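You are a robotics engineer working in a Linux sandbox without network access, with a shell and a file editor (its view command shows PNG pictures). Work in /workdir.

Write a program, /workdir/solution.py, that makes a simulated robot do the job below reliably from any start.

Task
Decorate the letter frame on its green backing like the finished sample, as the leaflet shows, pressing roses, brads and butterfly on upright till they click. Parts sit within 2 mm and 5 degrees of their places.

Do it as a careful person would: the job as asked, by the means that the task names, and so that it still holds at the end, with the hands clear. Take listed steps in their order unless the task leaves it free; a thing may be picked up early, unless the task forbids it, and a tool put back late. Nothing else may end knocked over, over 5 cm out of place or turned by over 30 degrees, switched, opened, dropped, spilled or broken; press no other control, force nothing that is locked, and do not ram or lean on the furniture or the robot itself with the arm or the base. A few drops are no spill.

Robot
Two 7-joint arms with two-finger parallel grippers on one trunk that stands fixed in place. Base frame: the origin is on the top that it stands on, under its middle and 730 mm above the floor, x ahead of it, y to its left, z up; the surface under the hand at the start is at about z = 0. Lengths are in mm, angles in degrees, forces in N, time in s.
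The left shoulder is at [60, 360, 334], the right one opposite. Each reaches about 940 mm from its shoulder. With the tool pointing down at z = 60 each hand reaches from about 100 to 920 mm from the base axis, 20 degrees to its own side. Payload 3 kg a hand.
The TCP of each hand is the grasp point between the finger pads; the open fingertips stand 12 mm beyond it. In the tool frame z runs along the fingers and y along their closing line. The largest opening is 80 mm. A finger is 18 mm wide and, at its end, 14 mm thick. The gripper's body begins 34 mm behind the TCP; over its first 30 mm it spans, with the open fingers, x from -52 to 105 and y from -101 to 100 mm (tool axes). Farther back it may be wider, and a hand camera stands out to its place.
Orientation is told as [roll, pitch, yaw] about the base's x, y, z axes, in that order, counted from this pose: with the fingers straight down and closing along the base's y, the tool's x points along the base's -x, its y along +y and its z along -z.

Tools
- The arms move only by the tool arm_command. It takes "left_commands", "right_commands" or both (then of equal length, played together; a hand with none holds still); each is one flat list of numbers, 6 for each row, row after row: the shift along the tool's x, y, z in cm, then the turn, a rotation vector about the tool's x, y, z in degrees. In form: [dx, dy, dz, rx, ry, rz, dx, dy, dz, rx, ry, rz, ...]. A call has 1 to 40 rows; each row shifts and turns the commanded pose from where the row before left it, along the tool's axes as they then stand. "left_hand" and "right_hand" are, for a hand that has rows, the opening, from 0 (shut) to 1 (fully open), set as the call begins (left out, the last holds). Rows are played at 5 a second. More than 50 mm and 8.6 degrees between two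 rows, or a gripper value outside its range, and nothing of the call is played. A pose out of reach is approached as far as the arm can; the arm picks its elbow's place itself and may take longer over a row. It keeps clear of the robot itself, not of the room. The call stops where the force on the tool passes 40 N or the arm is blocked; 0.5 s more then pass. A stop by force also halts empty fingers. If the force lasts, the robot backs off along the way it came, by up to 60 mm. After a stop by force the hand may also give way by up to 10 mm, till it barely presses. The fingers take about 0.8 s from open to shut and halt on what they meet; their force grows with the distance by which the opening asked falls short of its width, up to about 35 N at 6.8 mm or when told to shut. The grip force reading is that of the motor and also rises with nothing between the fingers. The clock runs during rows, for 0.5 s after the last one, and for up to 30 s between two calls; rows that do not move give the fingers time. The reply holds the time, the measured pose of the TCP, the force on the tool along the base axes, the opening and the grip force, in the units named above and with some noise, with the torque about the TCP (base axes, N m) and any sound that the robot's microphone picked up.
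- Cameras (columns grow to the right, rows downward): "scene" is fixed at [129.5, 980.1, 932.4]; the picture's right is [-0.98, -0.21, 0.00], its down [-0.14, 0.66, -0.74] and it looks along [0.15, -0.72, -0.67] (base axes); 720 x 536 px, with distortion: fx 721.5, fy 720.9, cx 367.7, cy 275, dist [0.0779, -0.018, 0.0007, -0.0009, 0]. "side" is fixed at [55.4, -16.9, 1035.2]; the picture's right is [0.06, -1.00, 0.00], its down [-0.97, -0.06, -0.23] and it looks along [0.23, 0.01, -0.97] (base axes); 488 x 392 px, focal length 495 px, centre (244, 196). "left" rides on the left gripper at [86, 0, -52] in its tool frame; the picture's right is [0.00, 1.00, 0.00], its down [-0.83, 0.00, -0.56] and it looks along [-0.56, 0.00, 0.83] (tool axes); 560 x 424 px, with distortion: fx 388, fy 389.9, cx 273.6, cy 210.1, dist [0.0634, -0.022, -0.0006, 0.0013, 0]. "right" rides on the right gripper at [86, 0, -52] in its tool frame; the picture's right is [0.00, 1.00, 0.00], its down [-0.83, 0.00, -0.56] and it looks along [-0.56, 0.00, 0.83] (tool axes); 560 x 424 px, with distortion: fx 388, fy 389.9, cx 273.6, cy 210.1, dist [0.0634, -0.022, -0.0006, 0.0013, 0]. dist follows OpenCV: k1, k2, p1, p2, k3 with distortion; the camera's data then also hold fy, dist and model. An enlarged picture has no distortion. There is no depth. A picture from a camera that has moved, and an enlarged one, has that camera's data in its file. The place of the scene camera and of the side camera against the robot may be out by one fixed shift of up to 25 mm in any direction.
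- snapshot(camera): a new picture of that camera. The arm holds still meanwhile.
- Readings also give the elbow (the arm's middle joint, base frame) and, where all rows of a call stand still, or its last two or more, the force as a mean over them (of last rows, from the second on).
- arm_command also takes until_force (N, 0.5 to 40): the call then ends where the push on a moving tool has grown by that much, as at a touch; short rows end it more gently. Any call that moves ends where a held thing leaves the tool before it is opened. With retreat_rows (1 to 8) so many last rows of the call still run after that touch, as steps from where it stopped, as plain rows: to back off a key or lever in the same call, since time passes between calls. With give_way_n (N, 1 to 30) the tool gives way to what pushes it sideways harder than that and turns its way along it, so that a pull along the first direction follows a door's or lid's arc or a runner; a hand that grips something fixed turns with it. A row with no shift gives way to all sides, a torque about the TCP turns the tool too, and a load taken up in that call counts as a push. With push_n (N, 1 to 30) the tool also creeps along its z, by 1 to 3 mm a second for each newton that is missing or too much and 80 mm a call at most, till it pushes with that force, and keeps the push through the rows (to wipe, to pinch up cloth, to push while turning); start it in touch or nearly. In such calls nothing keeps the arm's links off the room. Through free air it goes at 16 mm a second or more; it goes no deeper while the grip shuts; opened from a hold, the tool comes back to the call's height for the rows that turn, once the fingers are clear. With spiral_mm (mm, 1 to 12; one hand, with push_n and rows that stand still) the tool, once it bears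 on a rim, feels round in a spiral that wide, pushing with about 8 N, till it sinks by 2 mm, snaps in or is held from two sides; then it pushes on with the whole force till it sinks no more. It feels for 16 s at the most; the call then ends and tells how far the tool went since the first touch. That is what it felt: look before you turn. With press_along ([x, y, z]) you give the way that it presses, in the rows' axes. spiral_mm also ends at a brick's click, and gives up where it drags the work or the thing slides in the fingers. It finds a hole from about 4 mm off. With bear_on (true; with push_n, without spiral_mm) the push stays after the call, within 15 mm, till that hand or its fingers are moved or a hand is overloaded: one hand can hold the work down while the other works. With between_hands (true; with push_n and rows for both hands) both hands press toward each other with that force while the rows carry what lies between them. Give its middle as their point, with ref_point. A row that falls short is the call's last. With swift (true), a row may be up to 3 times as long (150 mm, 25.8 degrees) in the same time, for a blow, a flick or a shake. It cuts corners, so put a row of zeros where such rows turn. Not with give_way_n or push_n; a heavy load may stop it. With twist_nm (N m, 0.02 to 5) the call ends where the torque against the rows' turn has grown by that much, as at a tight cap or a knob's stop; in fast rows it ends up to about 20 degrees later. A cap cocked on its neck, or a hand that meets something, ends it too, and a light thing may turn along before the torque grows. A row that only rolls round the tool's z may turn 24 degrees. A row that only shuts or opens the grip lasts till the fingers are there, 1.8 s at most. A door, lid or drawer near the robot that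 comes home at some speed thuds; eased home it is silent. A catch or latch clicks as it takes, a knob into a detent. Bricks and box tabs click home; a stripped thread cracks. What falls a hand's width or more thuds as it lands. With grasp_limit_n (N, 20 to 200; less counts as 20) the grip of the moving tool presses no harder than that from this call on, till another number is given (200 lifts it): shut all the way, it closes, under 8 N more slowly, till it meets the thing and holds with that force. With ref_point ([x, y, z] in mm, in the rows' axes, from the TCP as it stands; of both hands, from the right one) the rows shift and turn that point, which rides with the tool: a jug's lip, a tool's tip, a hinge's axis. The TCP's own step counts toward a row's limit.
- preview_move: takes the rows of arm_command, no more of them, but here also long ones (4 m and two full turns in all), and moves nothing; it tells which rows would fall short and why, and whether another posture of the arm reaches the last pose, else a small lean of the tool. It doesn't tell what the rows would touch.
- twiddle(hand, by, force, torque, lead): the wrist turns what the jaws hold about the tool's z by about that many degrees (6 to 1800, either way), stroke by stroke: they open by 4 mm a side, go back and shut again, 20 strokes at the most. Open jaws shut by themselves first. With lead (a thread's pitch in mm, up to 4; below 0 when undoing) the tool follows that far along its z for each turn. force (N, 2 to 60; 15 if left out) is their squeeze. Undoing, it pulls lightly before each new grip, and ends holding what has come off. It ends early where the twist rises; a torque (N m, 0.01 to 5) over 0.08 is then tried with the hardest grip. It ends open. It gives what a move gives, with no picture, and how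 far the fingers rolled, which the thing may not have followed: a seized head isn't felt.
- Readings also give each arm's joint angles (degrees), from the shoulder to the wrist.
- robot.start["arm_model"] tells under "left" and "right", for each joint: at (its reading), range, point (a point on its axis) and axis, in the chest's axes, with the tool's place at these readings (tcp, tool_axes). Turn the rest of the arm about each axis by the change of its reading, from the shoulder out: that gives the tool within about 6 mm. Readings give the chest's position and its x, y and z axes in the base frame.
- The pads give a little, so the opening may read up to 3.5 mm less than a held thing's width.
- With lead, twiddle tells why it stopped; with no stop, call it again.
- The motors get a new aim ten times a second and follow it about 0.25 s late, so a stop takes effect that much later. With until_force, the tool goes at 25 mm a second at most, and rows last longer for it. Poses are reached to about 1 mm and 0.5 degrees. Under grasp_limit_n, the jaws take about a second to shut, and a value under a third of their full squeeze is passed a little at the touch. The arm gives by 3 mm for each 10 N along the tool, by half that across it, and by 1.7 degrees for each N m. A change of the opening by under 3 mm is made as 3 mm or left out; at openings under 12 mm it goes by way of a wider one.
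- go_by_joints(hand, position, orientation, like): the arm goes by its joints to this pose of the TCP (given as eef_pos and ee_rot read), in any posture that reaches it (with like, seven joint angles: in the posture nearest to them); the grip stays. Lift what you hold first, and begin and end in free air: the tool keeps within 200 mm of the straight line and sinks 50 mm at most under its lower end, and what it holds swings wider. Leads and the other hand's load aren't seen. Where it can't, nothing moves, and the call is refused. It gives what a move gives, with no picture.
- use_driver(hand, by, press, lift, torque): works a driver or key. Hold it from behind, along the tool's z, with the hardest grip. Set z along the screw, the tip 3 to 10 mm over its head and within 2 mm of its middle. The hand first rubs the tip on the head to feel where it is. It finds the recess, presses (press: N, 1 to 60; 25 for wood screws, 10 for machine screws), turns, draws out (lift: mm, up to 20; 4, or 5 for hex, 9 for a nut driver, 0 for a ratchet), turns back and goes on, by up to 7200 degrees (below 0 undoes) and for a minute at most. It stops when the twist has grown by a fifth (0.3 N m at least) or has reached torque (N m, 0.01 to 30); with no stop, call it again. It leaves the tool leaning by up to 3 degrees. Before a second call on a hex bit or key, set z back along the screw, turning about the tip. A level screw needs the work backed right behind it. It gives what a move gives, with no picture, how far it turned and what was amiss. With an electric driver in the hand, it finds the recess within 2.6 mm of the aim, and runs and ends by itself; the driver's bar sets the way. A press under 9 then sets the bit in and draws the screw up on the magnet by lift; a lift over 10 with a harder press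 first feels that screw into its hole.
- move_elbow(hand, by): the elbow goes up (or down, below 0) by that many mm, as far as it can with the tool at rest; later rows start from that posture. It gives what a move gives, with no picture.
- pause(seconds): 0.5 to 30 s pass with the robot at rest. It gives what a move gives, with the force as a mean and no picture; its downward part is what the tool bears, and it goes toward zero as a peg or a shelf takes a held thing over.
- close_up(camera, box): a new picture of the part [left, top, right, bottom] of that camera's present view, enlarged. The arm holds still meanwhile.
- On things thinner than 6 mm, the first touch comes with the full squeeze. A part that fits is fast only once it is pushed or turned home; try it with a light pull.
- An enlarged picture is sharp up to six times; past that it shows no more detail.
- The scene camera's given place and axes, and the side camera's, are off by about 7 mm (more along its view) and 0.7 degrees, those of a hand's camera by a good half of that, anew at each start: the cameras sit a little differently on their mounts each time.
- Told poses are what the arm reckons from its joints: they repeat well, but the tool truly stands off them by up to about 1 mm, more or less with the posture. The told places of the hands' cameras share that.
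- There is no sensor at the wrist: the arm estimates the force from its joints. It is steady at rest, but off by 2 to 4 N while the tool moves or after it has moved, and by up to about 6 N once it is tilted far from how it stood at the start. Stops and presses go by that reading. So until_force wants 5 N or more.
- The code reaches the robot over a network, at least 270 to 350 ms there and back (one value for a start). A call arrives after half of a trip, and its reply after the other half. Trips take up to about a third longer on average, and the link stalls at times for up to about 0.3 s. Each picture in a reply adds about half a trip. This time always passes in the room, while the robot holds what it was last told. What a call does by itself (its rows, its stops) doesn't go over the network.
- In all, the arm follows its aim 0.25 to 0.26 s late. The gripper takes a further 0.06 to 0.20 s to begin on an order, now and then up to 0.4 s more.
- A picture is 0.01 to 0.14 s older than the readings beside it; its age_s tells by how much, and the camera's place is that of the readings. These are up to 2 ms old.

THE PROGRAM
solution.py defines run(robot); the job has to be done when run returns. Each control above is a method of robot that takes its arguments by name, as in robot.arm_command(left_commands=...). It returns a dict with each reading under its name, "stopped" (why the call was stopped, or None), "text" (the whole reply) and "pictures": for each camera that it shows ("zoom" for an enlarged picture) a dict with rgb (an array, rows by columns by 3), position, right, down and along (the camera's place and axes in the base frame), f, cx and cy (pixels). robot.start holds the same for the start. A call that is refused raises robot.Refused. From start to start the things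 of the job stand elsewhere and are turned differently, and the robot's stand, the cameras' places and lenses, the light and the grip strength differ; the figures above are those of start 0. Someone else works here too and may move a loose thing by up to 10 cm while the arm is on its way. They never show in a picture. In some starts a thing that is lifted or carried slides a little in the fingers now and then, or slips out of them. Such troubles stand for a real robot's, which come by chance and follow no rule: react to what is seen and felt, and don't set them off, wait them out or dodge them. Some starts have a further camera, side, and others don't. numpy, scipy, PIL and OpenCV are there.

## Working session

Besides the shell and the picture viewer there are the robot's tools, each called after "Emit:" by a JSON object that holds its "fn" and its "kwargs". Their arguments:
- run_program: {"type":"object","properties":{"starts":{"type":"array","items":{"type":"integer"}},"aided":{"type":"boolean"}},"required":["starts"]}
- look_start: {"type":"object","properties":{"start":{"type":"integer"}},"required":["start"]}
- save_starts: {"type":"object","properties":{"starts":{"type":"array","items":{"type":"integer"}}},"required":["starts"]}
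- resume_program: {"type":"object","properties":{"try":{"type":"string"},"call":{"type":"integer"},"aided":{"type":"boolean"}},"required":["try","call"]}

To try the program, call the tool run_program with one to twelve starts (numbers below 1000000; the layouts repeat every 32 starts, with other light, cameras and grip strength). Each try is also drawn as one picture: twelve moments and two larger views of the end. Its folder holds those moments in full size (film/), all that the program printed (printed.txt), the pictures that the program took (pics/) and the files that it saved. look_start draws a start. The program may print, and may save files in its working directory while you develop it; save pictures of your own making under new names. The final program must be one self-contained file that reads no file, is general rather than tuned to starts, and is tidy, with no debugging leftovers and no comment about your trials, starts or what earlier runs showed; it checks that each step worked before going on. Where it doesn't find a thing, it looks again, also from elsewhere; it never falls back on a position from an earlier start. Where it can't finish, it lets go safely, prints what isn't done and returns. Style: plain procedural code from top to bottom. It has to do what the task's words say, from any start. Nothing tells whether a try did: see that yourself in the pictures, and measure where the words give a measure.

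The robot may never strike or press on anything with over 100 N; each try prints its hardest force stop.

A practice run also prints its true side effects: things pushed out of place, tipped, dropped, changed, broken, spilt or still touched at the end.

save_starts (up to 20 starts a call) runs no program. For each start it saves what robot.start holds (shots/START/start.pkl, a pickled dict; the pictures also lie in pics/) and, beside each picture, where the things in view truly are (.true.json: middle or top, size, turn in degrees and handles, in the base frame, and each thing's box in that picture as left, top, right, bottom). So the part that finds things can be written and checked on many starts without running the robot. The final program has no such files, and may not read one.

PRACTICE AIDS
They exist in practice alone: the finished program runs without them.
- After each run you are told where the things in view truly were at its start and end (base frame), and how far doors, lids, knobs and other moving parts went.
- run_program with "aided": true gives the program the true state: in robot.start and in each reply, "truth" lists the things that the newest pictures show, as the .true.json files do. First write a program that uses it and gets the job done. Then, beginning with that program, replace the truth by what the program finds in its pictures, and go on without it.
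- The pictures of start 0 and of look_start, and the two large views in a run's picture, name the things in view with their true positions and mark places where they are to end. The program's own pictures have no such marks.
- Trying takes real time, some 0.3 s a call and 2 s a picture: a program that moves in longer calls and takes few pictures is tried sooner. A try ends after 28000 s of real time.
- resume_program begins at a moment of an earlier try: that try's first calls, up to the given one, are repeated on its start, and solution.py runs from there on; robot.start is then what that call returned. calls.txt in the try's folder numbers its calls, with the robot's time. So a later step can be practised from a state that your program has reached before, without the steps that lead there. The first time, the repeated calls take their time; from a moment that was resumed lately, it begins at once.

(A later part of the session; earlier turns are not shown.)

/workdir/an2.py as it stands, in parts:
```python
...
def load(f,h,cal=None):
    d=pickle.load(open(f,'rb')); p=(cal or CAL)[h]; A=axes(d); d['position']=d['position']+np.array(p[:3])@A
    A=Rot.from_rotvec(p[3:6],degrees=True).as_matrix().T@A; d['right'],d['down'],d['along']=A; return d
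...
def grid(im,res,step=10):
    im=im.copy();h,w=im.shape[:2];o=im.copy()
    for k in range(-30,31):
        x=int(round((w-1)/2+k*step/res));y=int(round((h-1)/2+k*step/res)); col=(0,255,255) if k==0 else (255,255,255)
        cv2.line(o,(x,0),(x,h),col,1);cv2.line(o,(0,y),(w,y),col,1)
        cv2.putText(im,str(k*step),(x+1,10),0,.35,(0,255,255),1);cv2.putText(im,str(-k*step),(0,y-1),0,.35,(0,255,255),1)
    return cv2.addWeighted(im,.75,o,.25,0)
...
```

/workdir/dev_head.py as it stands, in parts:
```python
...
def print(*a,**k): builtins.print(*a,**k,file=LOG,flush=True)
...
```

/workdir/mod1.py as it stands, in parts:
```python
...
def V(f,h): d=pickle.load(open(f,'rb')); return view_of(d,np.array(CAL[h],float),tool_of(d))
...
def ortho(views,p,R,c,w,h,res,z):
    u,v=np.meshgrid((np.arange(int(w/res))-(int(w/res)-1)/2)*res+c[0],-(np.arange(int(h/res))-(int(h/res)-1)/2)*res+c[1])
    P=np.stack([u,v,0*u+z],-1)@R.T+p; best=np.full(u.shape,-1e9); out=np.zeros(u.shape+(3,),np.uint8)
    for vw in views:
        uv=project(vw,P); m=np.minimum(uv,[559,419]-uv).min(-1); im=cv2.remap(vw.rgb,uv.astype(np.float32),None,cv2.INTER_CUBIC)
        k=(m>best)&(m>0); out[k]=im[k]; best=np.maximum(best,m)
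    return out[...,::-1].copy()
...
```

```bash
cd /workdir && cat src/00_head.py src/10_arm.py src/20_motion.py
```

```text
"""Decorates the letter frame: finds the parts with the hand cameras and sets them on their pegs in the leaflet's order."""
from types import SimpleNamespace

import cv2
import numpy as np
from numpy.linalg import norm
from scipy.optimize import least_squares
from scipy.spatial.transform import Rotation


# ---------------------------------------------------------------- geometry

UP = np.array([0.0, 0.0, 1.0])
DOWN = np.diag([-1.0, 1.0, -1.0])


def turn(axis, degrees):
    """Rotation matrices about x, y or z (axis 0, 1, 2) for one angle or many."""
    a = np.radians(degrees)
    i, j = (axis + 1) % 3, (axis + 2) % 3
    R = np.zeros(np.shape(a) + (3, 3))
    R[..., axis, axis] = 1
    R[..., i, i] = R[..., j, j] = np.cos(a)
    R[..., j, i] = np.sin(a)
    R[..., i, j] = -np.sin(a)
    return R


def twist(vector):
    """Rotation matrix of a rotation vector in degrees."""
    return Rotation.from_rotvec(vector, degrees=True).as_matrix()


def twist_of(R):
    return Rotation.from_matrix(R).as_rotvec(degrees=True)


def tool_axes(yaw, lean=0.0, roll=0.0):
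    """Tool pointing down; a positive lean tips it about its closing line, raising the camera."""
    return turn(2, yaw) @ turn(1, lean) @ turn(0, roll) @ DOWN


def wrap(degrees, period=360.0):
    return (degrees + period / 2) % period - period / 2


def unit(v):
    return v / np.maximum(norm(v, axis=-1, keepdims=True), 1e-9)


def heading(v):
    return np.degrees(np.arctan2(v[1], v[0]))


def tilt_of(R):
    return np.degrees(np.arccos(np.clip(R[2, 2], -1, 1)))


# ---------------------------------------------------------------- the arms' model

HANDS = ("left", "right")
OTHER = {"left": "right", "right": "left"}
MIRROR = {"left": -1.0, "right": 1.0}
SHOULDER = {"left": np.array([60.0, 360.0, 334.0]), "right": np.array([60.0, -360.0, 334.0])}
LINKS = [(0, 0, 0), (0, 0, -90), (0, 316, 90), (82.5, 0, 90), (-82.5, 384, -90), (0, 0, 90), (88, 0, 90)]
JOINT_LOW = np.array([-164.0, -99, -164, 6, -164, -33, -209])
JOINT_HIGH = np.array([164.0, 99, 164, 174, 164, 179, 119])
REST = np.array([12.0, -15, 0, 100, 0, 95, 0])

# Balls that cover an arm: link, centre in that link's axes, radius. Link 7 is the tool.
ARM_BALLS = np.array(
    [(1, 0, 0, z, 62) for z in (-65, 0, 65)]
    + [(2, 0, 0, z, 60) for z in (-230, -170, -110)] + [(2, 35, 35, -55, 58)]
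    + [(3, 0, 0, z, 60) for z in (-52, 0, 52)] + [(3, -45, 45, 30, 58)]
    + [(4, 0, 0, -285, 60), (4, 0, 15, -225, 58), (4, 0, 60, -165, 40), (4, 0, 80, -115, 32),
       (4, 0, 80, -65, 38), (4, 0, 65, 0, 54), (4, 0, 0, 0, 54)]
    + [(6, 0, 0, z, 47) for z in (-35, 5, 45, 70)] + [(6, 38, 38, 80, 26), (6, 50, 50, 80, 22)], float)
TOOL_BALLS = np.array(
    [(7, 0, y, z, 25) for y in (-80, -48, -16, 16, 48, 80) for z in (-58, -98)]
    + [(7, -36, 0, -58, 21), (7, 55, 0, -74, 12), (7, 87, 0, -54, 20)]
    + [(7, 0, y, 0, 15) for y in (-46, 0, 46)], float)
NO_LOAD = np.zeros((0, 5))
FINGERTIP = 12.0


def link_frames(hand, joints):
    """Origins and axes of the seven links and the tool for each row of joint readings."""
    s = MIRROR[hand]
    q = np.atleast_2d(joints) * [s, 1, s, -1, s, -1, s] + [0, 0, 0, 0, 0, 180, 45 * s]
    p, R = np.tile(SHOULDER[hand], (len(q), 1)), np.tile(np.eye(3), (len(q), 1, 1))
    origins, axes = [], []
    for i, (a, d, alpha) in enumerate(LINKS):
        p = p + R[:, :, 0] * a
        R = R @ turn(0, alpha) @ turn(2, q[:, i])
        p = p + R[:, :, 2] * d
        origins.append(p)
        axes.append(R)
    origins.append(p + R[:, :, 2] * 207)
    axes.append(R @ turn(2, 180 - 45 * s))
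    return np.stack(origins, 1), np.stack(axes, 1)


def postures(hand, p, R, step=6.0):
    """All joint readings that put the tool at this pose, the last joint taken in steps."""
    s = MIRROR[hand]
    q7 = np.arange(-162, 163, step)
    R6 = R @ turn(2, 45 * s - 180 - q7) @ turn(0, -90)
    v = SHOULDER[hand] - (p - 207 * R[:, 2] - 88 * R6[:, :, 0])
    upper, fore = np.hypot(316, 82.5), np.hypot(384, 82.5)
    bend = (upper ** 2 + fore ** 2 - (v * v).sum(1)) / (2 * upper * fore)
    q4 = np.arccos(np.clip(bend, -1, 1)) - np.arctan(82.5 / 316) - np.arctan(82.5 / 384) - np.pi
    across = np.sign(82.5 - 82.5 * np.cos(q4) - 316 * np.sin(q4))
    v6 = np.einsum("nij,ni->nj", R6, v)
    along = (82.5 * np.sin(q4) - 316 * np.cos(q4) - 384) / np.hypot(v6[:, 0], v6[:, 1])
    ok = (abs(bend) < 1) & (abs(along) < 1)
    q4, q7, R6, v, v6, across, along = (a[ok] for a in (np.degrees(q4), q7, R6, v, v6, across, along))
    found = []
    for wrist in (1, -1):
        q6 = np.degrees(np.arctan2(v6[:, 0], v6[:, 1]) + wrist * np.arccos(along))
        R5 = R6 @ turn(2, -q6) @ turn(0, -90)
        v5 = np.einsum("nij,ni->jn", R5, v)
        q5 = -np.degrees(np.arctan2(v5[1] * across, v5[0] * across))
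        R3 = R5 @ turn(2, -q5) @ turn(0, 90) @ turn(2, -q4) @ turn(0, -90)
        for e in (1, -1):
            q1 = np.degrees(np.arctan2(e * R3[:, 1, 2], e * R3[:, 0, 2]))
            q2 = e * np.degrees(np.arccos(np.clip(R3[:, 2, 2], -1, 1)))
            q3 = np.degrees(np.arctan2(e * R3[:, 2, 1], -e * R3[:, 2, 0]))
            found.append(np.c_[s * q1, q2, s * q3, -q4, s * q5, wrap(180 - q6), s * q7 - 45])
    J = np.concatenate(found)
    return J[((J > JOINT_LOW + 1) & (J < JOINT_HIGH - 1)).all(1)]


def ball_centres(hand, joints, balls):
    origins, axes = link_frames(hand, joints)
    link = balls[:, 0].astype(int)
    return origins[:, link] + np.einsum("nkij,kj->nki", axes[:, link], balls[:, 1:4])


def box_distance(c, low, high):
    return norm(np.maximum(np.maximum(np.subtract(low, c), c - high), 0), axis=-1)


def room_distance(job, c):
    """Distance of points from the walls, the leaflet and sample, the pole and the fixed cameras."""
    x, y, z = c[..., 0], c[..., 1], c[..., 2]
    middle = job.backing[0][1]
    display = np.maximum.reduce([(515 + 0.5 * z - x) / 1.118, z - 272, y - middle - 370])
    rise = np.maximum(z - 120, 0)
    pole = np.hypot(x + 0.09 * rise, y) - 22 - 0.2 * rise
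    foot = np.minimum(box_distance(c, (-125, -30, 85), (72, 30, 122)), np.maximum(np.hypot(x, y) - 47, z - 90))
    chair = np.maximum(x + 170, z - 260)
    cameras = [norm(c - place, axis=-1) - 60 for place in job.fixed_cameras]
    return np.minimum.reduce([745 - x, y - middle + 625, display, pole, foot, chair] + cameras)


def column_distance(hand, c):
    """Distance of points from the space round an arm's foot and column that the controller keeps free."""
    r = np.hypot(c[..., 0] - 60, c[..., 1] - 0.99 * SHOULDER[hand][1])
    foot, column = np.stack([r - 104, c[..., 2] - 146]), np.stack([r - 72, c[..., 2] - 300])
    return np.minimum(*(np.minimum(d.max(0), 0) + norm(np.maximum(d, 0), axis=0) for d in (foot, column)))


def clearance(job, hand, joints, floor=0.0, other=REST, with_tool=True):
    """Free space round an arm and its load in each posture: to the room, the other arm, itself and a level floor."""
    balls = np.r_[ARM_BALLS, TOOL_BALLS, job.load[hand]] if with_tool else ARM_BALLS
    link, radius = balls[:, 0], balls[:, 4]
    c = ball_centres(hand, joints, balls)
    fixed = np.minimum.reduce([room_distance(job, c), column_distance(OTHER[hand], c), c[..., 2] - floor])
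    fixed[:, link >= 4] = np.minimum(fixed[:, link >= 4], column_distance(hand, c[:, link >= 4]))
    gaps = [(fixed - radius).min(1)]
    far = np.r_[ARM_BALLS, TOOL_BALLS]
    wrist, inner = (link >= 6) | (link == 4) & (balls[:, 3] > -100), link <= 2
    for a, ra, b, rb in [(c[:, wrist], radius[wrist], c[:, inner], radius[inner]),
                         (c, radius + 15, ball_centres(OTHER[hand], other, far), far[:, 4])]:
        squared = (a * a).sum(2)[:, :, None] + (b * b).sum(2)[:, None] - 2 * a @ b.transpose(0, 2, 1)
        gaps.append((np.sqrt(np.maximum(squared, 0)) - ra[:, None] - rb).min((1, 2)))
    return np.minimum.reduce(gaps)


def strain(hand, joints):
    """How awkward each posture is: near a joint's end, near a singularity, or with the elbow swung out."""
    origins, axes = link_frames(hand, joints)
    spin = axes[:, :7, :, 2]
    jacobian = np.concatenate([np.cross(spin, origins[:, 7:] - origins[:, :7]) / 300, spin], 2)
    weakest = np.linalg.svd(jacobian, compute_uv=False)[:, -1]
    room = np.minimum(joints - JOINT_LOW, JOINT_HIGH - joints) / [15, 12, 15, 9, 15, 12, 20]
    return (4 * (np.maximum(1 - room, 0) ** 2).sum(1) + 6 * np.maximum(1 - weakest / 0.2, 0) ** 2
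            + (joints[:, 2] / 110) ** 2 + (joints[:, 4] / 160) ** 2 + (joints[:, 0] / 130) ** 2)
# ---------------------------------------------------------------- moving

CRUISE_FLOOR = 44.0
STILL = [0.0] * 6


class Setback(Exception):
    """A step did not come off; the caller looks again and tries anew."""


def pose(job, hand):
    """The tool's measured place and axes."""
    turned = Rotation.from_euler("xyz", job.now[hand + "_ee_rot"], degrees=True).as_matrix()
    return np.array(job.now[hand + "_eef_pos"], float), turned @ DOWN


def joints_now(job, hand):
    return np.array(job.now[hand + "_joint angles"], float)


def opening_now(job, hand):
    return job.now[hand + "_opening"]


def force_now(job, hand):
    return np.array(job.now[hand + "_wrist_force"], float)


def play(job, hand, rows, opening=None, **options):
    """One arm_command for one hand."""
    options[hand + "_commands"] = [float(v) for row in rows for v in row]
    if opening is not None:
        options[hand + "_hand"] = float(np.clip(opening / 80, 0, 1))
    job.now = job.robot.arm_command(**options)
    if job.now["stopped"]:
        job.aim[hand] = pose(job, hand)
    return job.now["stopped"]


def slide(job, hand, p, R=None, speed=150.0, rest=0, **options):
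    """Moves the tool on a straight line; gives the reason if the move was stopped."""
    p0, R0 = job.aim[hand]
    R = R0 if R is None else R
    spin = twist_of(R0.T @ R)
    count = int(np.ceil(max(norm(p - p0) / (0.2 * speed), norm(spin) / 8, 1)))
    rows = [np.r_[(R0 @ twist(spin * i / count)).T @ (p - p0) / count / 10, spin / count] for i in range(count)]
    rows += [STILL] * rest
    job.aim[hand] = (np.array(p, float), R)
    for first in range(0, len(rows), 40):
        if play(job, hand, rows[first:first + 40], **options):
            break
    if norm(pose(job, hand)[0] - job.aim[hand][0]) > 6:
        job.aim[hand] = pose(job, hand)
    return job.now["stopped"]


def steer(job, hand, p, R, speed=100.0, tolerance=0.15):
    """Moves the tool to a pose and trims the aim until the readings agree with it."""
    slide(job, hand, p, R, speed, rest=1)
    for _ in range(4):
        here, axes = pose(job, hand)
        if job.now["stopped"] or norm(p - here) > 4:
            raise Setback("the arm did not get to its place")
        if norm(p - here) < tolerance and norm(twist_of(R @ axes.T)) < tolerance:
            return
        slide(job, hand, job.aim[hand][0] + p - here, R @ axes.T @ job.aim[hand][1], rest=1)


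def between(a, b, step=4.0):
    return np.linspace(a, b, int(abs(b - a).max() / step) + 2)


def way_is_free(job, hand, a, b, needed):
    return clearance(job, hand, between(a, b), CRUISE_FLOOR - needed, joints_now(job, OTHER[hand])).min() >= needed


def find_way(job, hand, start, goal):
    """Postures to pass through from start to goal, all clear of the room and the robot."""
    other = joints_now(job, OTHER[hand])
    most = clearance(job, hand, np.array([start, goal]), 0, other).min()
    for needed in (min(20, most - 2), min(8, most - 5)):
        if way_is_free(job, hand, start, goal, needed):
            return [goal]
        share = job.random.uniform(0, 1, (600, 1))
        vias = start + share * (goal - start) + job.random.normal(0, 1, (600, 7)) * job.random.uniform(3, 35, (600, 1))
        vias += job.random.uniform(0, 1, (600, 1)) ** 2 * (REST - vias) * [1, 1, 1, 1, 0, 1, 0]
        vias = np.clip(vias, JOINT_LOW + 8, JOINT_HIGH - 8)
        vias = vias[clearance(job, hand, vias, CRUISE_FLOOR, other) > 25]
        vias = vias[np.argsort(norm(vias - start, axis=1) + norm(vias - goal, axis=1))][:120]
        outward, inward = [], []
        for via in vias:
            leaves, arrives = way_is_free(job, hand, start, via, needed), way_is_free(job, hand, via, goal, needed)
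            if leaves and arrives:
                return [via, goal]
            if leaves or arrives:
                (outward if leaves else inward).append(via)
        for a in outward[:6]:
            for b in inward[:6]:
                if way_is_free(job, hand, a, b, needed):
                    return [a, b, goal]
    raise Setback("no free way for the arm")


def swing(job, hand, goal, target=None):
    """Takes the arm by its joints to a posture, in legs short enough to keep to the checked way."""
    stops = [joints_now(job, hand)]
    for corner in find_way(job, hand, stops[0], goal):
        stops += list(between(stops[-1], corner, 75.0)[1:])
    origins, axes = link_frames(hand, np.array(stops))
    for i in range(1, len(stops)):
        p, R = target if target and i == len(stops) - 1 else (origins[i, 7], axes[i, 7])
        angles = Rotation.from_matrix(R @ DOWN).as_euler("xyz", degrees=True)
        try:
            job.now = job.robot.go_by_joints(hand=hand, position=p.tolist(), orientation=angles.tolist(), like=stops[i].tolist())
        except job.robot.Refused as refusal:
            raise Setback(f"the arm refused a move: {refusal}")
        job.aim[hand] = (p, R)
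        if job.now["stopped"] or norm(pose(job, hand)[0] - p) > 8:
            job.aim[hand] = pose(job, hand)
            raise Setback("the arm was stopped on its way")


def park(job, hand):
    if abs(joints_now(job, hand) - REST).max() > 5:
        swing(job, hand, REST)


def posture_cost(job, hand, joints, floor=0.0, with_tool=True):
    free = clearance(job, hand, joints, floor, with_tool=with_tool)
    return strain(hand, joints) + 6 * np.maximum(1 - free / 25, 0) ** 2 + 100 * (free < 3)


def best_posture(job, hand, p, R, near, floor=0.0, pull=1.0):
    """The easiest posture for a tool pose, with a liking for those near a given one; and its cost."""
    J = postures(hand, p, R)
    if not len(J):
        return None, np.inf
    cost = posture_cost(job, hand, J, floor) + pull * (norm(J - near, axis=1) / 150) ** 2
    return J[np.argmin(cost)], cost.min()


def go_to(job, hand, p, R, near=None):
    """Takes the tool through free air to a pose, after getting the other arm out of the way."""
    park(job, OTHER[hand])
    J, cost = best_posture(job, hand, p, R, joints_now(job, hand) if near is None else near, pull=1 if near is None else 8)
    if cost > 100:
        raise Setback("a pose is out of reach")
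    swing(job, hand, J, (p, R))
```

```bash
cd /workdir && cat src/30_pictures.py src/35_edges.py; cat build.py dev_head.py run6.py data.py
```

```text
# ---------------------------------------------------------------- pictures

CAMERA_PLACE = np.array([86.0, 0.0, -52.0])
CAMERA_AXES = np.array([[0, 1, 0], [-0.8265, 0, -0.563], [-0.563, 0, 0.8265]])
FINGER_BLOCKS = [(-0.3, 15.5, -10, 13), (8, 22, -22, -6), (13, 29, -40, -16)]


def view_of(picture, fix, tool):
    """A picture with its camera's corrected place, the slopes of its colours and what the fingers hide."""
    told = np.array(picture["position"], float), np.array([picture[k] for k in ("right", "down", "along")], float)
    view = SimpleNamespace(rgb=picture["rgb"], told=told, f=picture["f"], centre=np.array([picture["cx"], picture["cy"]]))
    view.tones = cv2.GaussianBlur(np.log(view.rgb.astype(np.float32) + 20), (0, 0), 0.9)
    view.slopes = [cv2.Sobel(view.tones, -1, dx, 1 - dx, scale=1 / 8) for dx in (1, 0)]
    correct(view, fix)
    view.hidden = np.zeros(view.rgb.shape[:2], np.uint8)
    p, R, opening = tool
    for side in (-1, 1):
        for inner, outer, back, front in FINGER_BLOCKS:
            block = [(x, side * (opening / 2 + y), z) for x in (-10, 10) for y in (inner, outer) for z in (back, front)]
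            cv2.fillConvexPoly(view.hidden, cv2.convexHull(project(view, block @ R.T + p).astype(np.int32)), 1)
    return view


def correct(view, fix):
    """Applies a camera's mounting error: a shift and a turn, both in its own axes."""
    view.position = view.told[0] + fix[:3] @ view.told[1]
    view.axes = twist(fix[3:]).T @ view.told[1]


def project(view, points):
    q = (points - view.position) @ view.axes.T
    return q[..., :2] / np.maximum(q[..., 2:], 1) * view.f + view.centre


def on_level(view, pixels, z):
    """Where the rays through these pixels meet a level plane."""
    rays = (pixels - view.centre) / view.f @ view.axes[:2] + view.axes[2]
    return view.position + rays * (z - view.position[2]) / rays[..., 2:]


def sample(image, pixels):
    """The image's values at a table of pixel places; zero outside it."""
    return cv2.remap(image, pixels.astype(np.float32), None, cv2.INTER_LINEAR)


def in_picture(view, pixels, margin=2):
    return ((pixels > margin) & (pixels < np.array(view.rgb.shape[1::-1]) - 1 - margin)).all(-1)


def photograph(job, hand, point=None, size=None):
    """A picture by a hand's camera: its whole view, or enlarged to show so many mm round a point."""
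    box = np.array([0.0, 0, 560, 420])
    if point is not None:
        p, R = pose(job, hand)
        q = CAMERA_AXES @ (R.T @ (point - p) - CAMERA_PLACE)
        lens, fix = job.robot.start["pictures"][hand], job.fix[hand]
        q = twist(fix[3:]).T @ (q - fix[:3])
        half = np.clip(size / 2 * lens["f"] / q[2], 35, 210) * np.array([4 / 3, 1])
        middle = np.clip(q[:2] / q[2] * lens["f"] + [lens["cx"], lens["cy"]], half, [560, 424] - half)
        box = np.clip(np.r_[middle - half, middle + half], 0, [560, 424, 560, 424])
    picture = job.robot.close_up(camera=hand, box=box.tolist())["pictures"]["zoom"]
    return view_of(picture, job.fix[hand], (*pose(job, hand), opening_now(job, hand)))


def viewpoint(point, yaw, lean, slant, distance):
    """The tool's pose from which its camera sees a point from that far, slanted that much from the vertical."""
    R = tool_axes(yaw, lean)
    return point + distance * turn(2, yaw) @ turn(1, -slant) @ UP - R @ CAMERA_PLACE, R


def stand_to_see(job, hands, point, stances, yaws=range(0, 360, 30)):
    """Takes a camera to the handiest of these stances (lean, slant, distance; the first is liked best)."""
    choices = []
    for hand in hands:
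        for rank, stance in enumerate(stances):
            for yaw in yaws:
                p, R = viewpoint(point, yaw, *stance)
                if min(room_distance(job, p), column_distance(hand, p)) > 15:
                    J, cost = best_posture(job, hand, p, R, joints_now(job, hand), CRUISE_FLOOR)
                    choices.append((cost + 1.5 * rank, hand, yaw, J, p, R))
            if choices and min(c[0] for c in choices) < 1.5 * rank + 2.5:
                break
    for cost, hand, yaw, J, p, R in sorted(choices, key=lambda c: c[0])[:6]:
        if cost < 100:
            try:
                park(job, OTHER[hand])
                swing(job, hand, J, (p, R))
                return hand, yaw
            except Setback as trouble:
                print(f"Trying another viewpoint: {trouble}")
    raise Setback("no viewpoint can be reached")
# ---------------------------------------------------------------- edges

def ring(corners, z=None, step=1.2):
    """Evenly spaced points along a closed outline, each with its tangent (six numbers a row)."""
    corners = np.array(corners, float)
    if z is not None:
        corners = np.c_[corners, np.full(len(corners), z)]
    closed = np.r_[corners, corners[:1]]
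    run = np.r_[0, np.cumsum(norm(np.diff(closed, axis=0), axis=1))]
    at = (np.arange(max(int(run[-1] / step), 12)) + 0.5) / max(int(run[-1] / step), 12) * run[-1]
    before, here, after = (np.stack([np.interp(at + d, run, c, period=run[-1]) for c in closed.T], 1) for d in (-0.4, 0, 0.4))
    return np.c_[here, unit(after - before)]


def rectangle(width, height, u=0.0, v=0.0):
    return np.array([[-1, -1], [1, -1], [1, 1], [-1, 1]]) * [width / 2, height / 2] + [u, v]


def circle(radius, u=0.0, v=0.0, count=36):
    a = np.arange(count) * 2 * np.pi / count
    return radius * np.c_[np.cos(a), np.sin(a)] + [u, v]


def carried(lines, p, R):
    """Points with tangents, taken from a part's axes to the base's."""
    return np.c_[lines[:, :3] @ R.T + p, lines[:, 3:6] @ R.T]


def traced(view, lines):
    """Where outline points fall in a picture, their outward normals there, and the pixels per mm."""
    pixels = project(view, lines[:, :3])
    normals = unit(project(view, lines[:, :3] + 0.2 * lines[:, 3:6]) - pixels)[:, ::-1] * [-1, 1]
    return pixels, normals, view.f / np.maximum((lines[:, :3] - view.position) @ view.axes[2], 1)


def edge_profiles(view, pixels, normals, scale, offsets):
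    """How steeply the colour changes across the outline, at these offsets in mm from each of its points."""
    places = pixels[:, None] + normals[:, None] * (offsets * scale[:, None])[..., None]
    gx, gy = (sample(slope, places) for slope in view.slopes)
    nx, ny = normals[:, None, None, 0], normals[:, None, None, 1]
    across, along = norm(gx * nx + gy * ny, axis=-1), norm(gy * nx - gx * ny, axis=-1)
    return np.maximum(across - along, 0) * in_picture(view, places)


def strongest_edges(view, lines, reach):
    """For each outline point: its pixel, its normal in mm per pixel, the offset of the best edge, and whether there is one."""
    pixels, normals, scale = traced(view, lines)
    offsets = np.linspace(-reach, reach, 41)
    profile = edge_profiles(view, pixels, normals, scale, offsets)
    best, peak = profile.argmax(1), profile.max(1)
    crest = np.maximum(profile - 0.6 * peak[:, None], 0) * (abs(offsets - offsets[best, None]) < 2.5 / scale[:, None])
    found = (peak > 0.025) & (best > 0) & (best < 40) & in_picture(view, pixels) & ~behind_fingers(view, pixels)
    return pixels, normals / scale[:, None], crest @ offsets / (crest.sum(1) + 1e-9), found


def behind_fingers(view, pixels):
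    x, y = np.clip(pixels, 0, [559, 419]).astype(int).T
    return view.hidden[y, x] > 0


def mosaic(views, centre, size, z, cell):
    """A plan of the table at one level, and where it was seen: rows run along x and columns along y."""
    x, y = (c + np.arange(-s / 2, s / 2, cell) for c, s in zip(centre, size))
    places = np.stack(np.broadcast_arrays(x[:, None], y, float(z)), -1)
    plans = []
    for view in views:
        pixels = project(view, places)
        seen = in_picture(view, pixels) & (sample(view.hidden, pixels) == 0)
        plans.append((sample(view.tones, pixels), seen))
    return places, plans


BACKING_LINES = np.r_[ring(rectangle(84, 120, 0, 4), 0, 2.5), ring(rectangle(179.7, 219.7), 0, 4)]


def spot_backing(views):
    """The backing's rough place and turn, from its yellow-green colour."""
    places, plans = mosaic(views, (330, -30), (460, 1200), 14, 2)
    yellow = np.max([np.where(seen, tones[..., 1] - tones[..., 2], -1) for tones, seen in plans], 0)
    level = cv2.blur(yellow, (70, 70))
    peak = np.unravel_index(level.argmax(), level.shape)
    mask = cv2.morphologyEx(np.uint8(yellow > level.max() - 0.22), cv2.MORPH_OPEN, np.ones((25, 25)))
    labels = cv2.connectedComponents(mask)[1]
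    middle, sides, angle = cv2.minAreaRect(places[labels == labels[peak]][:, :2].astype(np.float32))
    if not labels[peak] or abs(max(sides) - 220) > 35 or abs(min(sides) - 180) > 35:
        raise Setback("the backing is not in sight")
    return np.array([*middle, 14.0]), turn(2, angle + 90 * (sides[0] > sides[1]))


def calibrate(views, p, R):
    """A camera's mounting error and the backing's pose, from several pictures of the backing."""
    def lines(x):
        return carried(BACKING_LINES, p + x[6:9], R @ turn(2, x[9]))

    x = np.zeros(10)
    for reach in (9, 6, 3, 1.5, 1):
        matches = [strongest_edges(view, lines(x), reach) for view in views]

        def misfit(x):
            gaps, points = [x[:6] * [0.03, 0.03, 0.03, 0.2, 0.2, 0.2]], lines(x)[:, :3]
            for view, (pixels, normals, offsets, found) in zip(views, matches):
                correct(view, x[:6])
                gaps.append((((project(view, points) - pixels) * normals).sum(1) - offsets)[found])
            return np.concatenate(gaps)

        x = least_squares(misfit, x, loss="cauchy", f_scale=reach / 4).x
        agreement = (abs(misfit(x)) < 0.5).sum() / (len(views) * len(BACKING_LINES))
    return x[:6], (p + x[6:9], R @ turn(2, x[9])), agreement
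import glob,sys
def source(skip=()):
    return '\n\n'.join(open(f).read().rstrip()+'\n' for f in sorted(glob.glob('/workdir/src/*.py')) if not any(k in f for k in skip))
def load():
    import types; m=types.ModuleType('sol'); exec(compile(source(),'sol','exec'),m.__dict__); return m
if __name__=='__main__':
    s=source()
    for f in sys.argv[1:]: s+='\n\n'+open(f).read()
    open('/workdir/solution.py','w').write(s)
import pickle,time,os,builtins
LOG=open('log.txt','a')
def print(*a,**k): builtins.print(*a,**k,file=LOG,flush=True)
def spy(job):
    class Spy:
        Refused=job.robot.Refused
        def __init__(s,r): s.r=r; s.start=r.start; s.n=0
        def __getattr__(s,k):
            def f(**a):
                s.n+=1
                try: r=getattr(s.r,k)(**a)
                except s.Refused as e:
                    print('REFUSED',k,e,*([a['hand'],np.round(a['position']),np.round(a['orientation']),np.round(a['like']),'from',joints_now(job,a['hand']).round(),clearance(job,a['hand'],np.array([a['like'],joints_now(job,a['hand'])])).round()] if 'like' in a else [])); raise
                if k in('snapshot','close_up','preview_move'): return r
                h=a.get('hand') or ('left' if 'left_commands' in a else 'right')
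                extra=[l for l in r['text'].split('\n') if not l.startswith(('t:','left_','right_','chest','left joints allow','right joints allow'))]
                opts={k:v for k,v in a.items() if k not in('hand','position','orientation','like') and 'commands' not in k}
                print(f"  [{s.n}] t{r.get('t')} {k[:3]} {h[0]} {r.get(h+'_eef_pos')} {r.get(h+'_ee_rot')} F{r.get(h+'_wrist_force')} o{r.get(h+'_opening')}/{r.get(h+'_finger_force')} J{np.round(r.get(h+'_joint angles',0)).astype(int).tolist()}".replace(', ',','),opts or '',*extra)
                return r
            return f
    job.robot=Spy(job.robot)
def new_job(robot,yb=0):
    job=SimpleNamespace(robot=robot,now=robot.start,random=np.random.default_rng(0),backing=(np.array([354.,yb,14]),np.eye(3)),
        fixed_cameras=[robot.start['pictures'][c]['position'] for c in('scene','side') if c in robot.start['pictures']])
    job.load={h:NO_LOAD for h in HANDS}; job.fix={h:np.zeros(6) for h in HANDS}
    job.aim={h:pose(job,h) for h in HANDS}; spy(job); return job
import json
def run(robot):
    T=robot.start['truth']; T=T['things'] if isinstance(T,dict) else T
    fr=[t for t in T if 'frame' in t['name']][0]['centre']
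    s=[k for k in range(32) if any(t['centre']==fr for t in json.load(open(f'/workdir/shots/{k}/pics/000_scene.true.json'))['things'])][0]
    T=json.load(open(f'/workdir/shots/{s}/pics/000_scene.true.json'))['things']
    yb=json.load(open('/workdir/yb.json'))[s]; job=new_job(robot,yb); D=[]
    def shot(h,tag,P=None,sz=None,**k):
        v=photograph(job,h,P,sz); D.append(dict(tag=tag,hand=h,png=cv2.imencode('.png',v.rgb)[1],position=v.told[0],right=v.told[1][0],down=v.told[1][1],along=v.told[1][2],f=v.f,cx=v.centre[0],cy=v.centre[1],t=job.now['t'],J=joints_now(job,h),**k)); return v
    B=np.array([354.,yb,14])
    for h,ys,yaw in(('left',(380,190,0),-90),('right',(-80,-260,-440),90)):
        for y in ys:
            try: stand_to_see(job,[h],np.array([310.,max(y,yb-450),0]),[(34,0,430)],[yaw]); shot(h,'survey')
            except Setback as e: print('FAIL survey',e)
        for yaws,st in(([-90,-75,-105],(30,0,300)),([0,15,-15],(0,34,200)),([90,75,60],(30,0,220)),([60,75,90,45],(0,40,200)),([-60,-75,-90,-45],(0,40,200))):
            try: stand_to_see(job,[h],B,[st],np.array(yaws)-(35 if h=='left' else -35)); shot(h,'cal')
            except Setback as e: print('FAIL cal',e)
    order=sorted(range(len(T)),key=lambda i:T[i]['centre'][1])
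    for i in order:
        t=T[i]; P=np.array(t['centre'],float); big=max(t['size']); sz=big*1.25+28; far=1.7 if big>150 else 1
        hs=['left'] if P[1]>60 and norm(P[:2]-[60,360])>260 else ['right'] if P[1]<-60 and norm(P[:2]-[60,-360])>260 else HANDS
        try:
            h,y0=stand_to_see(job,hs,P,[(28,0,190*far),(28,0,280*far),(15,15,300*far)]); shot(h,'top',P,sz,part=i)
            n=2 if t['tilt']>3 else 1; used=[]
            for k in range(n):
                yaws=[y0+d for d in((0,-30,30) if k==0 else range(0,360,30)) if all(abs(wrap(y0+d-u,180))>55 for u in used)]
                h,y=stand_to_see(job,[h] if k==0 else HANDS,P,[(0,42,175*far),(55,-35,190*far),(0,36,260*far)],yaws); used.append(y); shot(h,'side',P,sz,part=i)
        except Setback as e: print('FAIL',t['name'],P,e)
    pickle.dump(dict(layout=s,views=D,truth=T,yb=yb,lens={h:{k:v for k,v in robot.start['pictures'][h].items() if k!='rgb'} for h in HANDS}),open('data.pkl','wb'))
import build,pickle,cv2,glob,numpy as np
from montage import montage
S=build.load(); globals().update({k:v for k,v in S.__dict__.items() if not k.startswith('__')})
np.set_printoptions(suppress=True,linewidth=170,precision=2)
SETS={int(f.split('start')[1].split('/')[0]):f for f in sorted(glob.glob('/workdir/runs/*/data.pkl'))}
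def raw(s): return pickle.load(open(SETS[s],'rb'))
def tool_of(d,opening=80):
    A=np.array([d['right'],d['down'],d['along']]); R=A.T@CAMERA_AXES; return d['position']-R@CAMERA_PLACE,R,opening
def mk(d,fix=None):
    v=view_of(dict(d,rgb=cv2.imdecode(d['png'],1)),np.zeros(6) if fix is None else fix[d['hand']],tool_of(d)); v.hand=d['hand']; v.tag=d['tag']; v.part=d.get('part'); return v
def draw(v,lines,col=(0,0,255),im=None):
    im=v.rgb[...,::-1].copy() if im is None else im
    for q in project(v,lines[:,:3]): cv2.circle(im,tuple(np.round(q*8).astype(int).tolist()),8,col,-1,cv2.LINE_AA,3)
    return im
import os
CALS=pickle.load(open('/workdir/cals.pkl','rb')) if os.path.exists('/workdir/cals.pkl') else {}
```

```bash
cd /workdir && cat mod1.py t_cal.py truth.py montage.py; ls v | head -80; ls runs; ls runs/005_start0 runs/004_start0 runs/008_start0 | head -150
```

```text
import build,pickle,cv2,numpy as np
from montage import montage
from an2 import grid,CAL
S=build.load(); globals().update({k:v for k,v in S.__dict__.items() if not k.startswith('__')})
from data import tool_of
def V(f,h): d=pickle.load(open(f,'rb')); return view_of(d,np.array(CAL[h],float),tool_of(d))
def ring(poly,z,step=1.5):
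    poly=np.array(poly,float);P=[];T=[]
    for a,b in zip(poly,np.roll(poly,-1,0)):
        n=max(int(norm(b-a)/step),1); s=(np.arange(n)+.5)/n
        P.append(np.c_[a+s[:,None]*(b-a),np.full(n,z)]); T.append(np.tile(np.r_[unit(b-a),0],(n,1)))
    return np.concatenate(P),np.concatenate(T)
def rect(w,h,c=(0,0)): return np.array([[-1,-1],[1,-1],[1,1],[-1,1]])*[w/2,h/2]+c
def profiles(v,P,T,d):
    uv=project(v,P); t=unit(project(v,P+.2*T)-uv); n=t[:,::-1]*[1,-1]; sc=v.f/((P-v.position)@v.axes[2])
    g=uv[:,None]+n[:,None]*(d*sc[:,None])[...,None]
    gx,gy=(sample(s,g) for s in v.slopes)
    a=norm(gx*n[:,None,None,0]+gy*n[:,None,None,1],axis=-1); b=norm(gx*t[:,None,None,0]+gy*t[:,None,None,1],axis=-1)
    return uv,n/sc[:,None],np.maximum(a-b,0)*in_picture(v,g)
def fit(views,model,x0,reach=(3,1.5,.6,.6),prior=None):
    "model(x)->P,T ; generic"
    x=np.array(x0,float)
    for r in reach:
        d=np.linspace(-r,r,41); P,T=model(x); rows=[]
        for v in views:
            uv,n,s=profiles(v,P,T,d); k=s.argmax(1); pk=s.max(1); ok=(pk>.03)&(k>0)&(k<40)
            w=np.maximum(s-.6*pk[:,None],0)*(abs(d-d[k][:,None])<.5); off=(w*d).sum(1)/(w.sum(1)+1e-9); rows.append((v,uv,n,off,ok))
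        def res(y):
            P,T=model(y); return np.concatenate([(((project(v,P)-uv)*n).sum(1)-off)[ok] for v,uv,n,off,ok in rows]+([prior(y)] if prior else []))
        o=least_squares(res,x,loss='cauchy',f_scale=r/5); x=o.x
    return x,np.median(abs(o.fun)),len(o.fun)
def posed(x,R0=np.eye(3)): return x[:3],R0@twist(x[3:6])
def ortho(views,p,R,c,w,h,res,z):
    u,v=np.meshgrid((np.arange(int(w/res))-(int(w/res)-1)/2)*res+c[0],-(np.arange(int(h/res))-(int(h/res)-1)/2)*res+c[1])
    P=np.stack([u,v,0*u+z],-1)@R.T+p; best=np.full(u.shape,-1e9); out=np.zeros(u.shape+(3,),np.uint8)
    for vw in views:
        uv=project(vw,P); m=np.minimum(uv,[559,419]-uv).min(-1); im=cv2.remap(vw.rgb,uv.astype(np.float32),None,cv2.INTER_CUBIC)
        k=(m>best)&(m>0); out[k]=im[k]; best=np.maximum(best,m)
    return out[...,::-1].copy()
def tri(views,pix):
    A=0;b=0
    for v,uv in zip(views,pix):
        r=unit((np.array(uv)-v.centre)/v.f@v.axes[:2]+v.axes[2]); M=np.eye(3)-np.outer(r,r); A=A+M;b=b+M@v.position
    return np.linalg.solve(A,b)
def frame_model(R0):
    def m(x):
        p,R=posed(x,R0); y=x[6:] if len(x)>6 else [164,204,76,112,0,4]
        a=ring(rect(164,204),8); b=ring(rect(76,112,(0,4)),8)
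        P=np.r_[a[0]*[y[0]/164,y[1]/204,1],(b[0]-[0,4,0])*[y[2]/76,y[3]/112,1]+[y[4],y[5],0]]; T=np.r_[a[1],b[1]]
        return P@R.T+p,T@R.T
    return m
if __name__=='__main__':
    G={}
    R0=turn(2,-83); Fv=[[V(f'runs/004_start0/frame_{i}_{k}.pkl','left') for k in range(4)] for i in range(4)]
    x,e,n=fit(sum(Fv,[]),frame_model(R0),[427,317,6,0,0,0,164,204,76,112,0,4]); print('frame',x.round(2),e,n)
    G['frame']=[]
    for vs in Fv:
        y,e,n=fit(vs,frame_model(R0),x[:6],(1,.6,.6)); print(y.round(2),e,n); G['frame'].append(posed(y,R0))
    R0=Rotation.from_matrix([[-.234,.438,-.868],[-.972,-.092,.215],[.014,.894,.447]]).as_matrix()
    Sv=[[V(f'runs/008_start0/sample_{i}_{k}.pkl','right') for k in range(6)] for i in range(4)]
    x,e,n=fit(sum(Sv,[]),frame_model(R0),np.r_[np.array([597.9,-370.9,140.1])-8*R0[:,2],0,0,0],(4,3,2,1,.6,.6)); print('sample',x.round(2),e,n)
    print(fit(sum(Sv,[]),frame_model(R0),np.r_[x,164,204,76,112,0,4],(1,.6,.6))[0].round(2))
    G['sample']=[]
    for vs in Sv:
        y,e,n=fit(vs,frame_model(R0),x[:6],(1,.6,.6)); print(y.round(2),e,n); G['sample'].append(posed(y,R0))
    R0=turn(2,-90); Bv=[[V(f'runs/008_start0/back_{i}_{k}.pkl','left') for k in range(4)] for i in range(4)]
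    def bm(x):
        p,R=posed(x,R0); y=x[6:] if len(x)>6 else [84,120]; P,T=ring(rect(84,120),0); return (P*[y[0]/84,y[1]/120,1]+[0,4,0])@R.T+p,T@R.T
    x,e,n=fit(sum(Bv,[]),bm,[350,-4,14,0,0,0,84,120]); print('backing',x.round(2),e,n)
    G['back']=[]
    for vs in Bv:
        y,e,n=fit(vs,bm,x[:6],(1,.6,.6),prior=lambda y:(y[2:5]-x[2:5])*[1,10,10]); print(y.round(2),e,n); G['back'].append(posed(y,R0))
    pickle.dump(G,open('G.pkl','wb'))
    cv2.imwrite('v/a.png',montage([grid(ortho(Sv[0],*G['sample'][0],(0,0),190,230,.22,18),.22),grid(ortho(Bv[0],*G['back'][0],(0,0),190,230,.22,0),.22)],2))
from data import *
import time
C={}
for s in SETS:
    D=raw(s); sv=[mk(d) for d in D['views'] if d['tag']=='survey']; p,R=spot_backing(sv); print(s,'rough',p,round(heading(R[:,1]),1)); C[s]={}
    for h in HANDS:
        res=[]
        for flip in (0,180):
            vs=[mk(d) for d in D['views'] if d['tag']=='cal' and d['hand']==h]; t=time.time()
            res.append(calibrate(vs,p,R@turn(2,flip)))
        f,(q,Q),a=max(res,key=lambda r:r[2]); print('  ',h,len(vs),f,q,round(heading(Q[:,1]),2),[round(r[2],2) for r in res],round(time.time()-t,1)); C[s][h]=f; C[s]['B'+h]=(q,Q)
    # mat rectangle
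    sv=[mk(d,C[s]) for d in D['views'] if d['tag']=='survey']
    def lines(x): return carried(ring(rectangle(x[2],x[3],x[0],x[1]),-8,5) if 0 else np.c_[U[:,:2]*[x[2]/725,x[3]/320]+x[:2],U[:,2:]],q,Q@turn(2,x[4]))
    U=ring(rectangle(725,320),-8,5); x=np.array([0,-15,725,320,0.])
    for reach in (12,6,3,1.5):
        M=[strongest_edges(v,lines(x),reach) for v in sv]
        x=least_squares(lambda x:np.concatenate([(((project(v,lines(x)[:,:3])-px)*n).sum(1)-o)[ok] for v,(px,n,o,ok) in zip(sv,M)]),x,loss='cauchy',f_scale=reach/4).x
    print('   mat',x)
pickle.dump(C,open('cals.pkl','wb'))
import json,glob,numpy as np
def truth(s):
    return json.load(open(f'/workdir/shots/{s%32}/pics/000_scene.true.json'))['things']
import sys,cv2,numpy as np
def montage(ims,cols,scale=1.0):
    ims=[cv2.resize(i,None,fx=scale,fy=scale,interpolation=cv2.INTER_AREA if scale<1 else cv2.INTER_CUBIC) for i in ims]
    h=max(i.shape[0] for i in ims);w=max(i.shape[1] for i in ims)
    rows=(len(ims)+cols-1)//cols
    o=np.zeros((rows*h,cols*w,3),np.uint8)
    for k,i in enumerate(ims):
        if i.ndim==2:i=cv2.cvtColor(i,cv2.COLOR_GRAY2BGR)
        o[k//cols*h:k//cols*h+i.shape[0],k%cols*w:k%cols*w+i.shape[1]]=i
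    return o
if __name__=='__main__':
    out,cols,scale=sys.argv[1],int(sys.argv[2]),float(sys.argv[3])
    cv2.imwrite(out,montage([cv2.imread(f) for f in sys.argv[4:]],cols,scale))
a.png
b.png
003_start0
004_start0
005_start0
006_start11
006_start13
006_start20
007_start11
008_start0
009_start34
009_start45
010_start11
011_start14
012_start39
012_start52
012_start56
012_start60
runs/004_start0:
b_0.pkl
b_0.png
b_0z.pkl
b_0z.png
b_1.pkl
b_1.png
b_1z.pkl
b_1z.png
b_2.pkl
b_2.png
b_2z.pkl
b_2z.png
butterfly_0.pkl
butterfly_0.png
butterfly_0z.pkl
butterfly_0z.png
butterfly_1.pkl
butterfly_1.png
butterfly_1z.pkl
butterfly_1z.png
butterfly_2.pkl
butterfly_2.png
butterfly_2z.pkl
butterfly_2z.png
cal_left_0.pkl
cal_left_0.png
cal_left_1.pkl
cal_left_1.png
cal_left_2.pkl
cal_left_2.png
cal_left_3.pkl
cal_left_3.png
cal_left_4.pkl
cal_left_4.png
cal_left_5.pkl
cal_left_5.png
cal_left_6.pkl
cal_left_6.png
cal_left_7.pkl
cal_left_7.png
cal_right_0.pkl
cal_right_0.png
cal_right_1.pkl
cal_right_1.png
cal_right_2.pkl
cal_right_2.png
cal_right_3.pkl
cal_right_3.png
cal_right_4.pkl
cal_right_4.png
cal_right_5.pkl
cal_right_5.png
cal_right_6.pkl
cal_right_6.png
cal_right_7.pkl
cal_right_7.png
calls.txt
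collar_0.pkl
collar_0.png
collar_0z.pkl
collar_0z.png
collar_1.pkl
collar_1.png
collar_1z.pkl
collar_1z.png
collar_2.pkl
collar_2.png
collar_2z.pkl
collar_2z.png
cream_0.pkl
cream_0.png
cream_0z.pkl
cream_0z.png
cream_1.pkl
cream_1.png
cream_1z.pkl
cream_1z.png
cream_2.pkl
cream_2.png
cream_2z.pkl
cream_2z.png
e_0.pkl
e_0.png
e_0z.pkl
e_0z.png
e_1.pkl
e_1.png
e_1z.pkl
e_1z.png
e_2.pkl
e_2.png
e_2z.pkl
e_2z.png
film
film.png
frame_0.pkl
frame_0.png
frame_0_0.pkl
frame_0_0.png
frame_0_1.pkl
frame_0_1.png
frame_0_2.pkl
frame_0_2.png
frame_0_3.pkl
frame_0_3.png
frame_1.pkl
frame_1.png
frame_1_0.pkl
frame_1_0.png
frame_1_1.pkl
frame_1_1.png
frame_1_2.pkl
frame_1_2.png
frame_1_3.pkl
frame_1_3.png
frame_2.pkl
frame_2.png
frame_2_0.pkl
frame_2_0.png
frame_2_1.pkl
frame_2_1.png
frame_2_2.pkl
frame_2_2.png
frame_2_3.pkl
frame_2_3.png
frame_3.pkl
frame_3.png
frame_3_0.pkl
frame_3_0.png
frame_3_1.pkl
frame_3_1.png
frame_3_2.pkl
frame_3_2.png
frame_3_3.pkl
frame_3_3.png
letter_0.pkl
letter_0.png
letter_0z.pkl
letter_0z.png
letter_1.pkl
letter_1.png
letter_1z.pkl
letter_1z.png
letter_2.pkl
letter_2.png
letter_2z.pkl
letter_2z.png
long_0.pkl
long_0.png
```

View /workdir/start0/pics/000_scene.png

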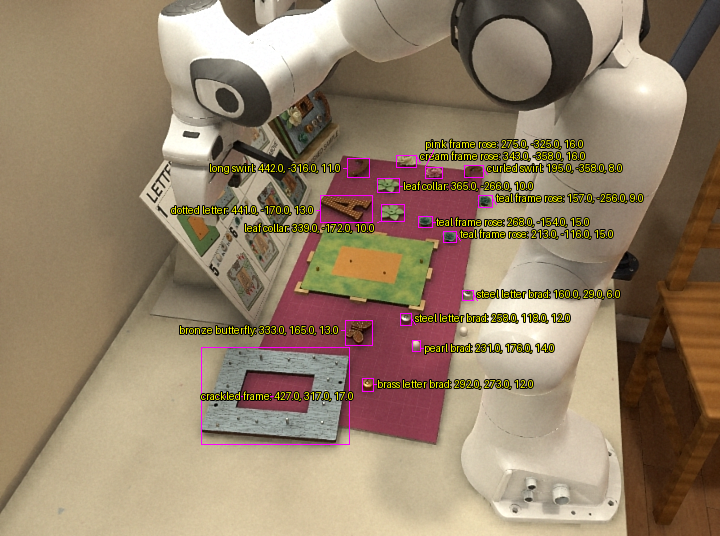

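```bash
cd /workdir && cat an2.py | head -40; cat > t1.py <<'E'
from mod1 import *
G=pickle.load(open('G.pkl','rb'))
Sv=[[V(f'runs/008_start0/sample_{i}_{k}.pkl','right') for k in range(6)] for i in range(4)]
cv2.imwrite('v/a.png',grid(ortho(Sv[0],*G['sample'][0],(0,0),190,230,.2,18),.2))
for i in range(4):
    p,R=G['sample'][i]; print(i,(Sv[i][0].position-p)@R)
E
python3 t1.py
```

```text
from an1 import *
from montage import montage
CAL={'left':[.69,2.83,-7.0,.10,.36,-.70],'right':[-1.21,4.06,-5.9,-.14,.27,-.06]}
def load(f,h,cal=None):
    d=pickle.load(open(f,'rb')); p=(cal or CAL)[h]; A=axes(d); d['position']=d['position']+np.array(p[:3])@A
    A=Rot.from_rotvec(p[3:6],degrees=True).as_matrix().T@A; d['right'],d['down'],d['along']=A; return d
def ortho(d,c,yaw,w,h,res,z):
    "image: up = +X of part frame (yaw), left = +Y"
    u,v=np.meshgrid((np.arange(int(w/res))-(int(w/res)-1)/2)*res,(np.arange(int(h/res))-(int(h/res)-1)/2)*res)
    a=np.radians(yaw); X=-v;Y=-u
    P=np.stack([c[0]+np.cos(a)*X-np.sin(a)*Y,c[1]+np.sin(a)*X+np.cos(a)*Y,0*X+z],-1)
    uv=proj(d,P.reshape(-1,3)).reshape(*X.shape,2).astype(np.float32)
    return cv2.remap(d['rgb'],uv[...,0],uv[...,1],cv2.INTER_CUBIC)[...,::-1].copy()
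def ray(d,uv): 
    r=np.c_[undist(d,uv),np.ones(len(np.atleast_2d(uv)))]@axes(d); return r/np.linalg.norm(r,axis=1,keepdims=True)
def hit(d,uv,z):
    r=ray(d,uv); return d['position']+r*((z-d['position'][2])/r[:,2:])
def grid(im,res,step=10):
    im=im.copy();h,w=im.shape[:2];o=im.copy()
    for k in range(-30,31):
        x=int(round((w-1)/2+k*step/res));y=int(round((h-1)/2+k*step/res)); col=(0,255,255) if k==0 else (255,255,255)
        cv2.line(o,(x,0),(x,h),col,1);cv2.line(o,(0,y),(w,y),col,1)
        cv2.putText(im,str(k*step),(x+1,10),0,.35,(0,255,255),1);cv2.putText(im,str(-k*step),(0,y-1),0,.35,(0,255,255),1)
    return cv2.addWeighted(im,.75,o,.25,0)
if __name__=='__main__':
    R='runs/004_start0/'
    ims=[]
    for i in (0,1):
        acc=0;n=0
        for k in range(4):
            o=ortho(load(R+f'frame_{i}_{k}.pkl','left'),(427,317),-83+90,190,230,.25,14).astype(float); m=(o.sum(2,keepdims=True)>0); m=cv2.erode(m.astype(np.uint8),np.ones((7,7)))[...,None]; acc=acc+o*m;n=n+m
        ims.append(grid((acc/np.maximum(n,1)).astype(np.uint8),.25))
    cv2.imwrite('v/a.png',montage(ims,2))
0 [-11.6    7.46 310.65]
1 [ -7.8  127.38 260.77]
2 [-137.52   23.4   255.72]
3 [116.    19.31 264.08]
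```

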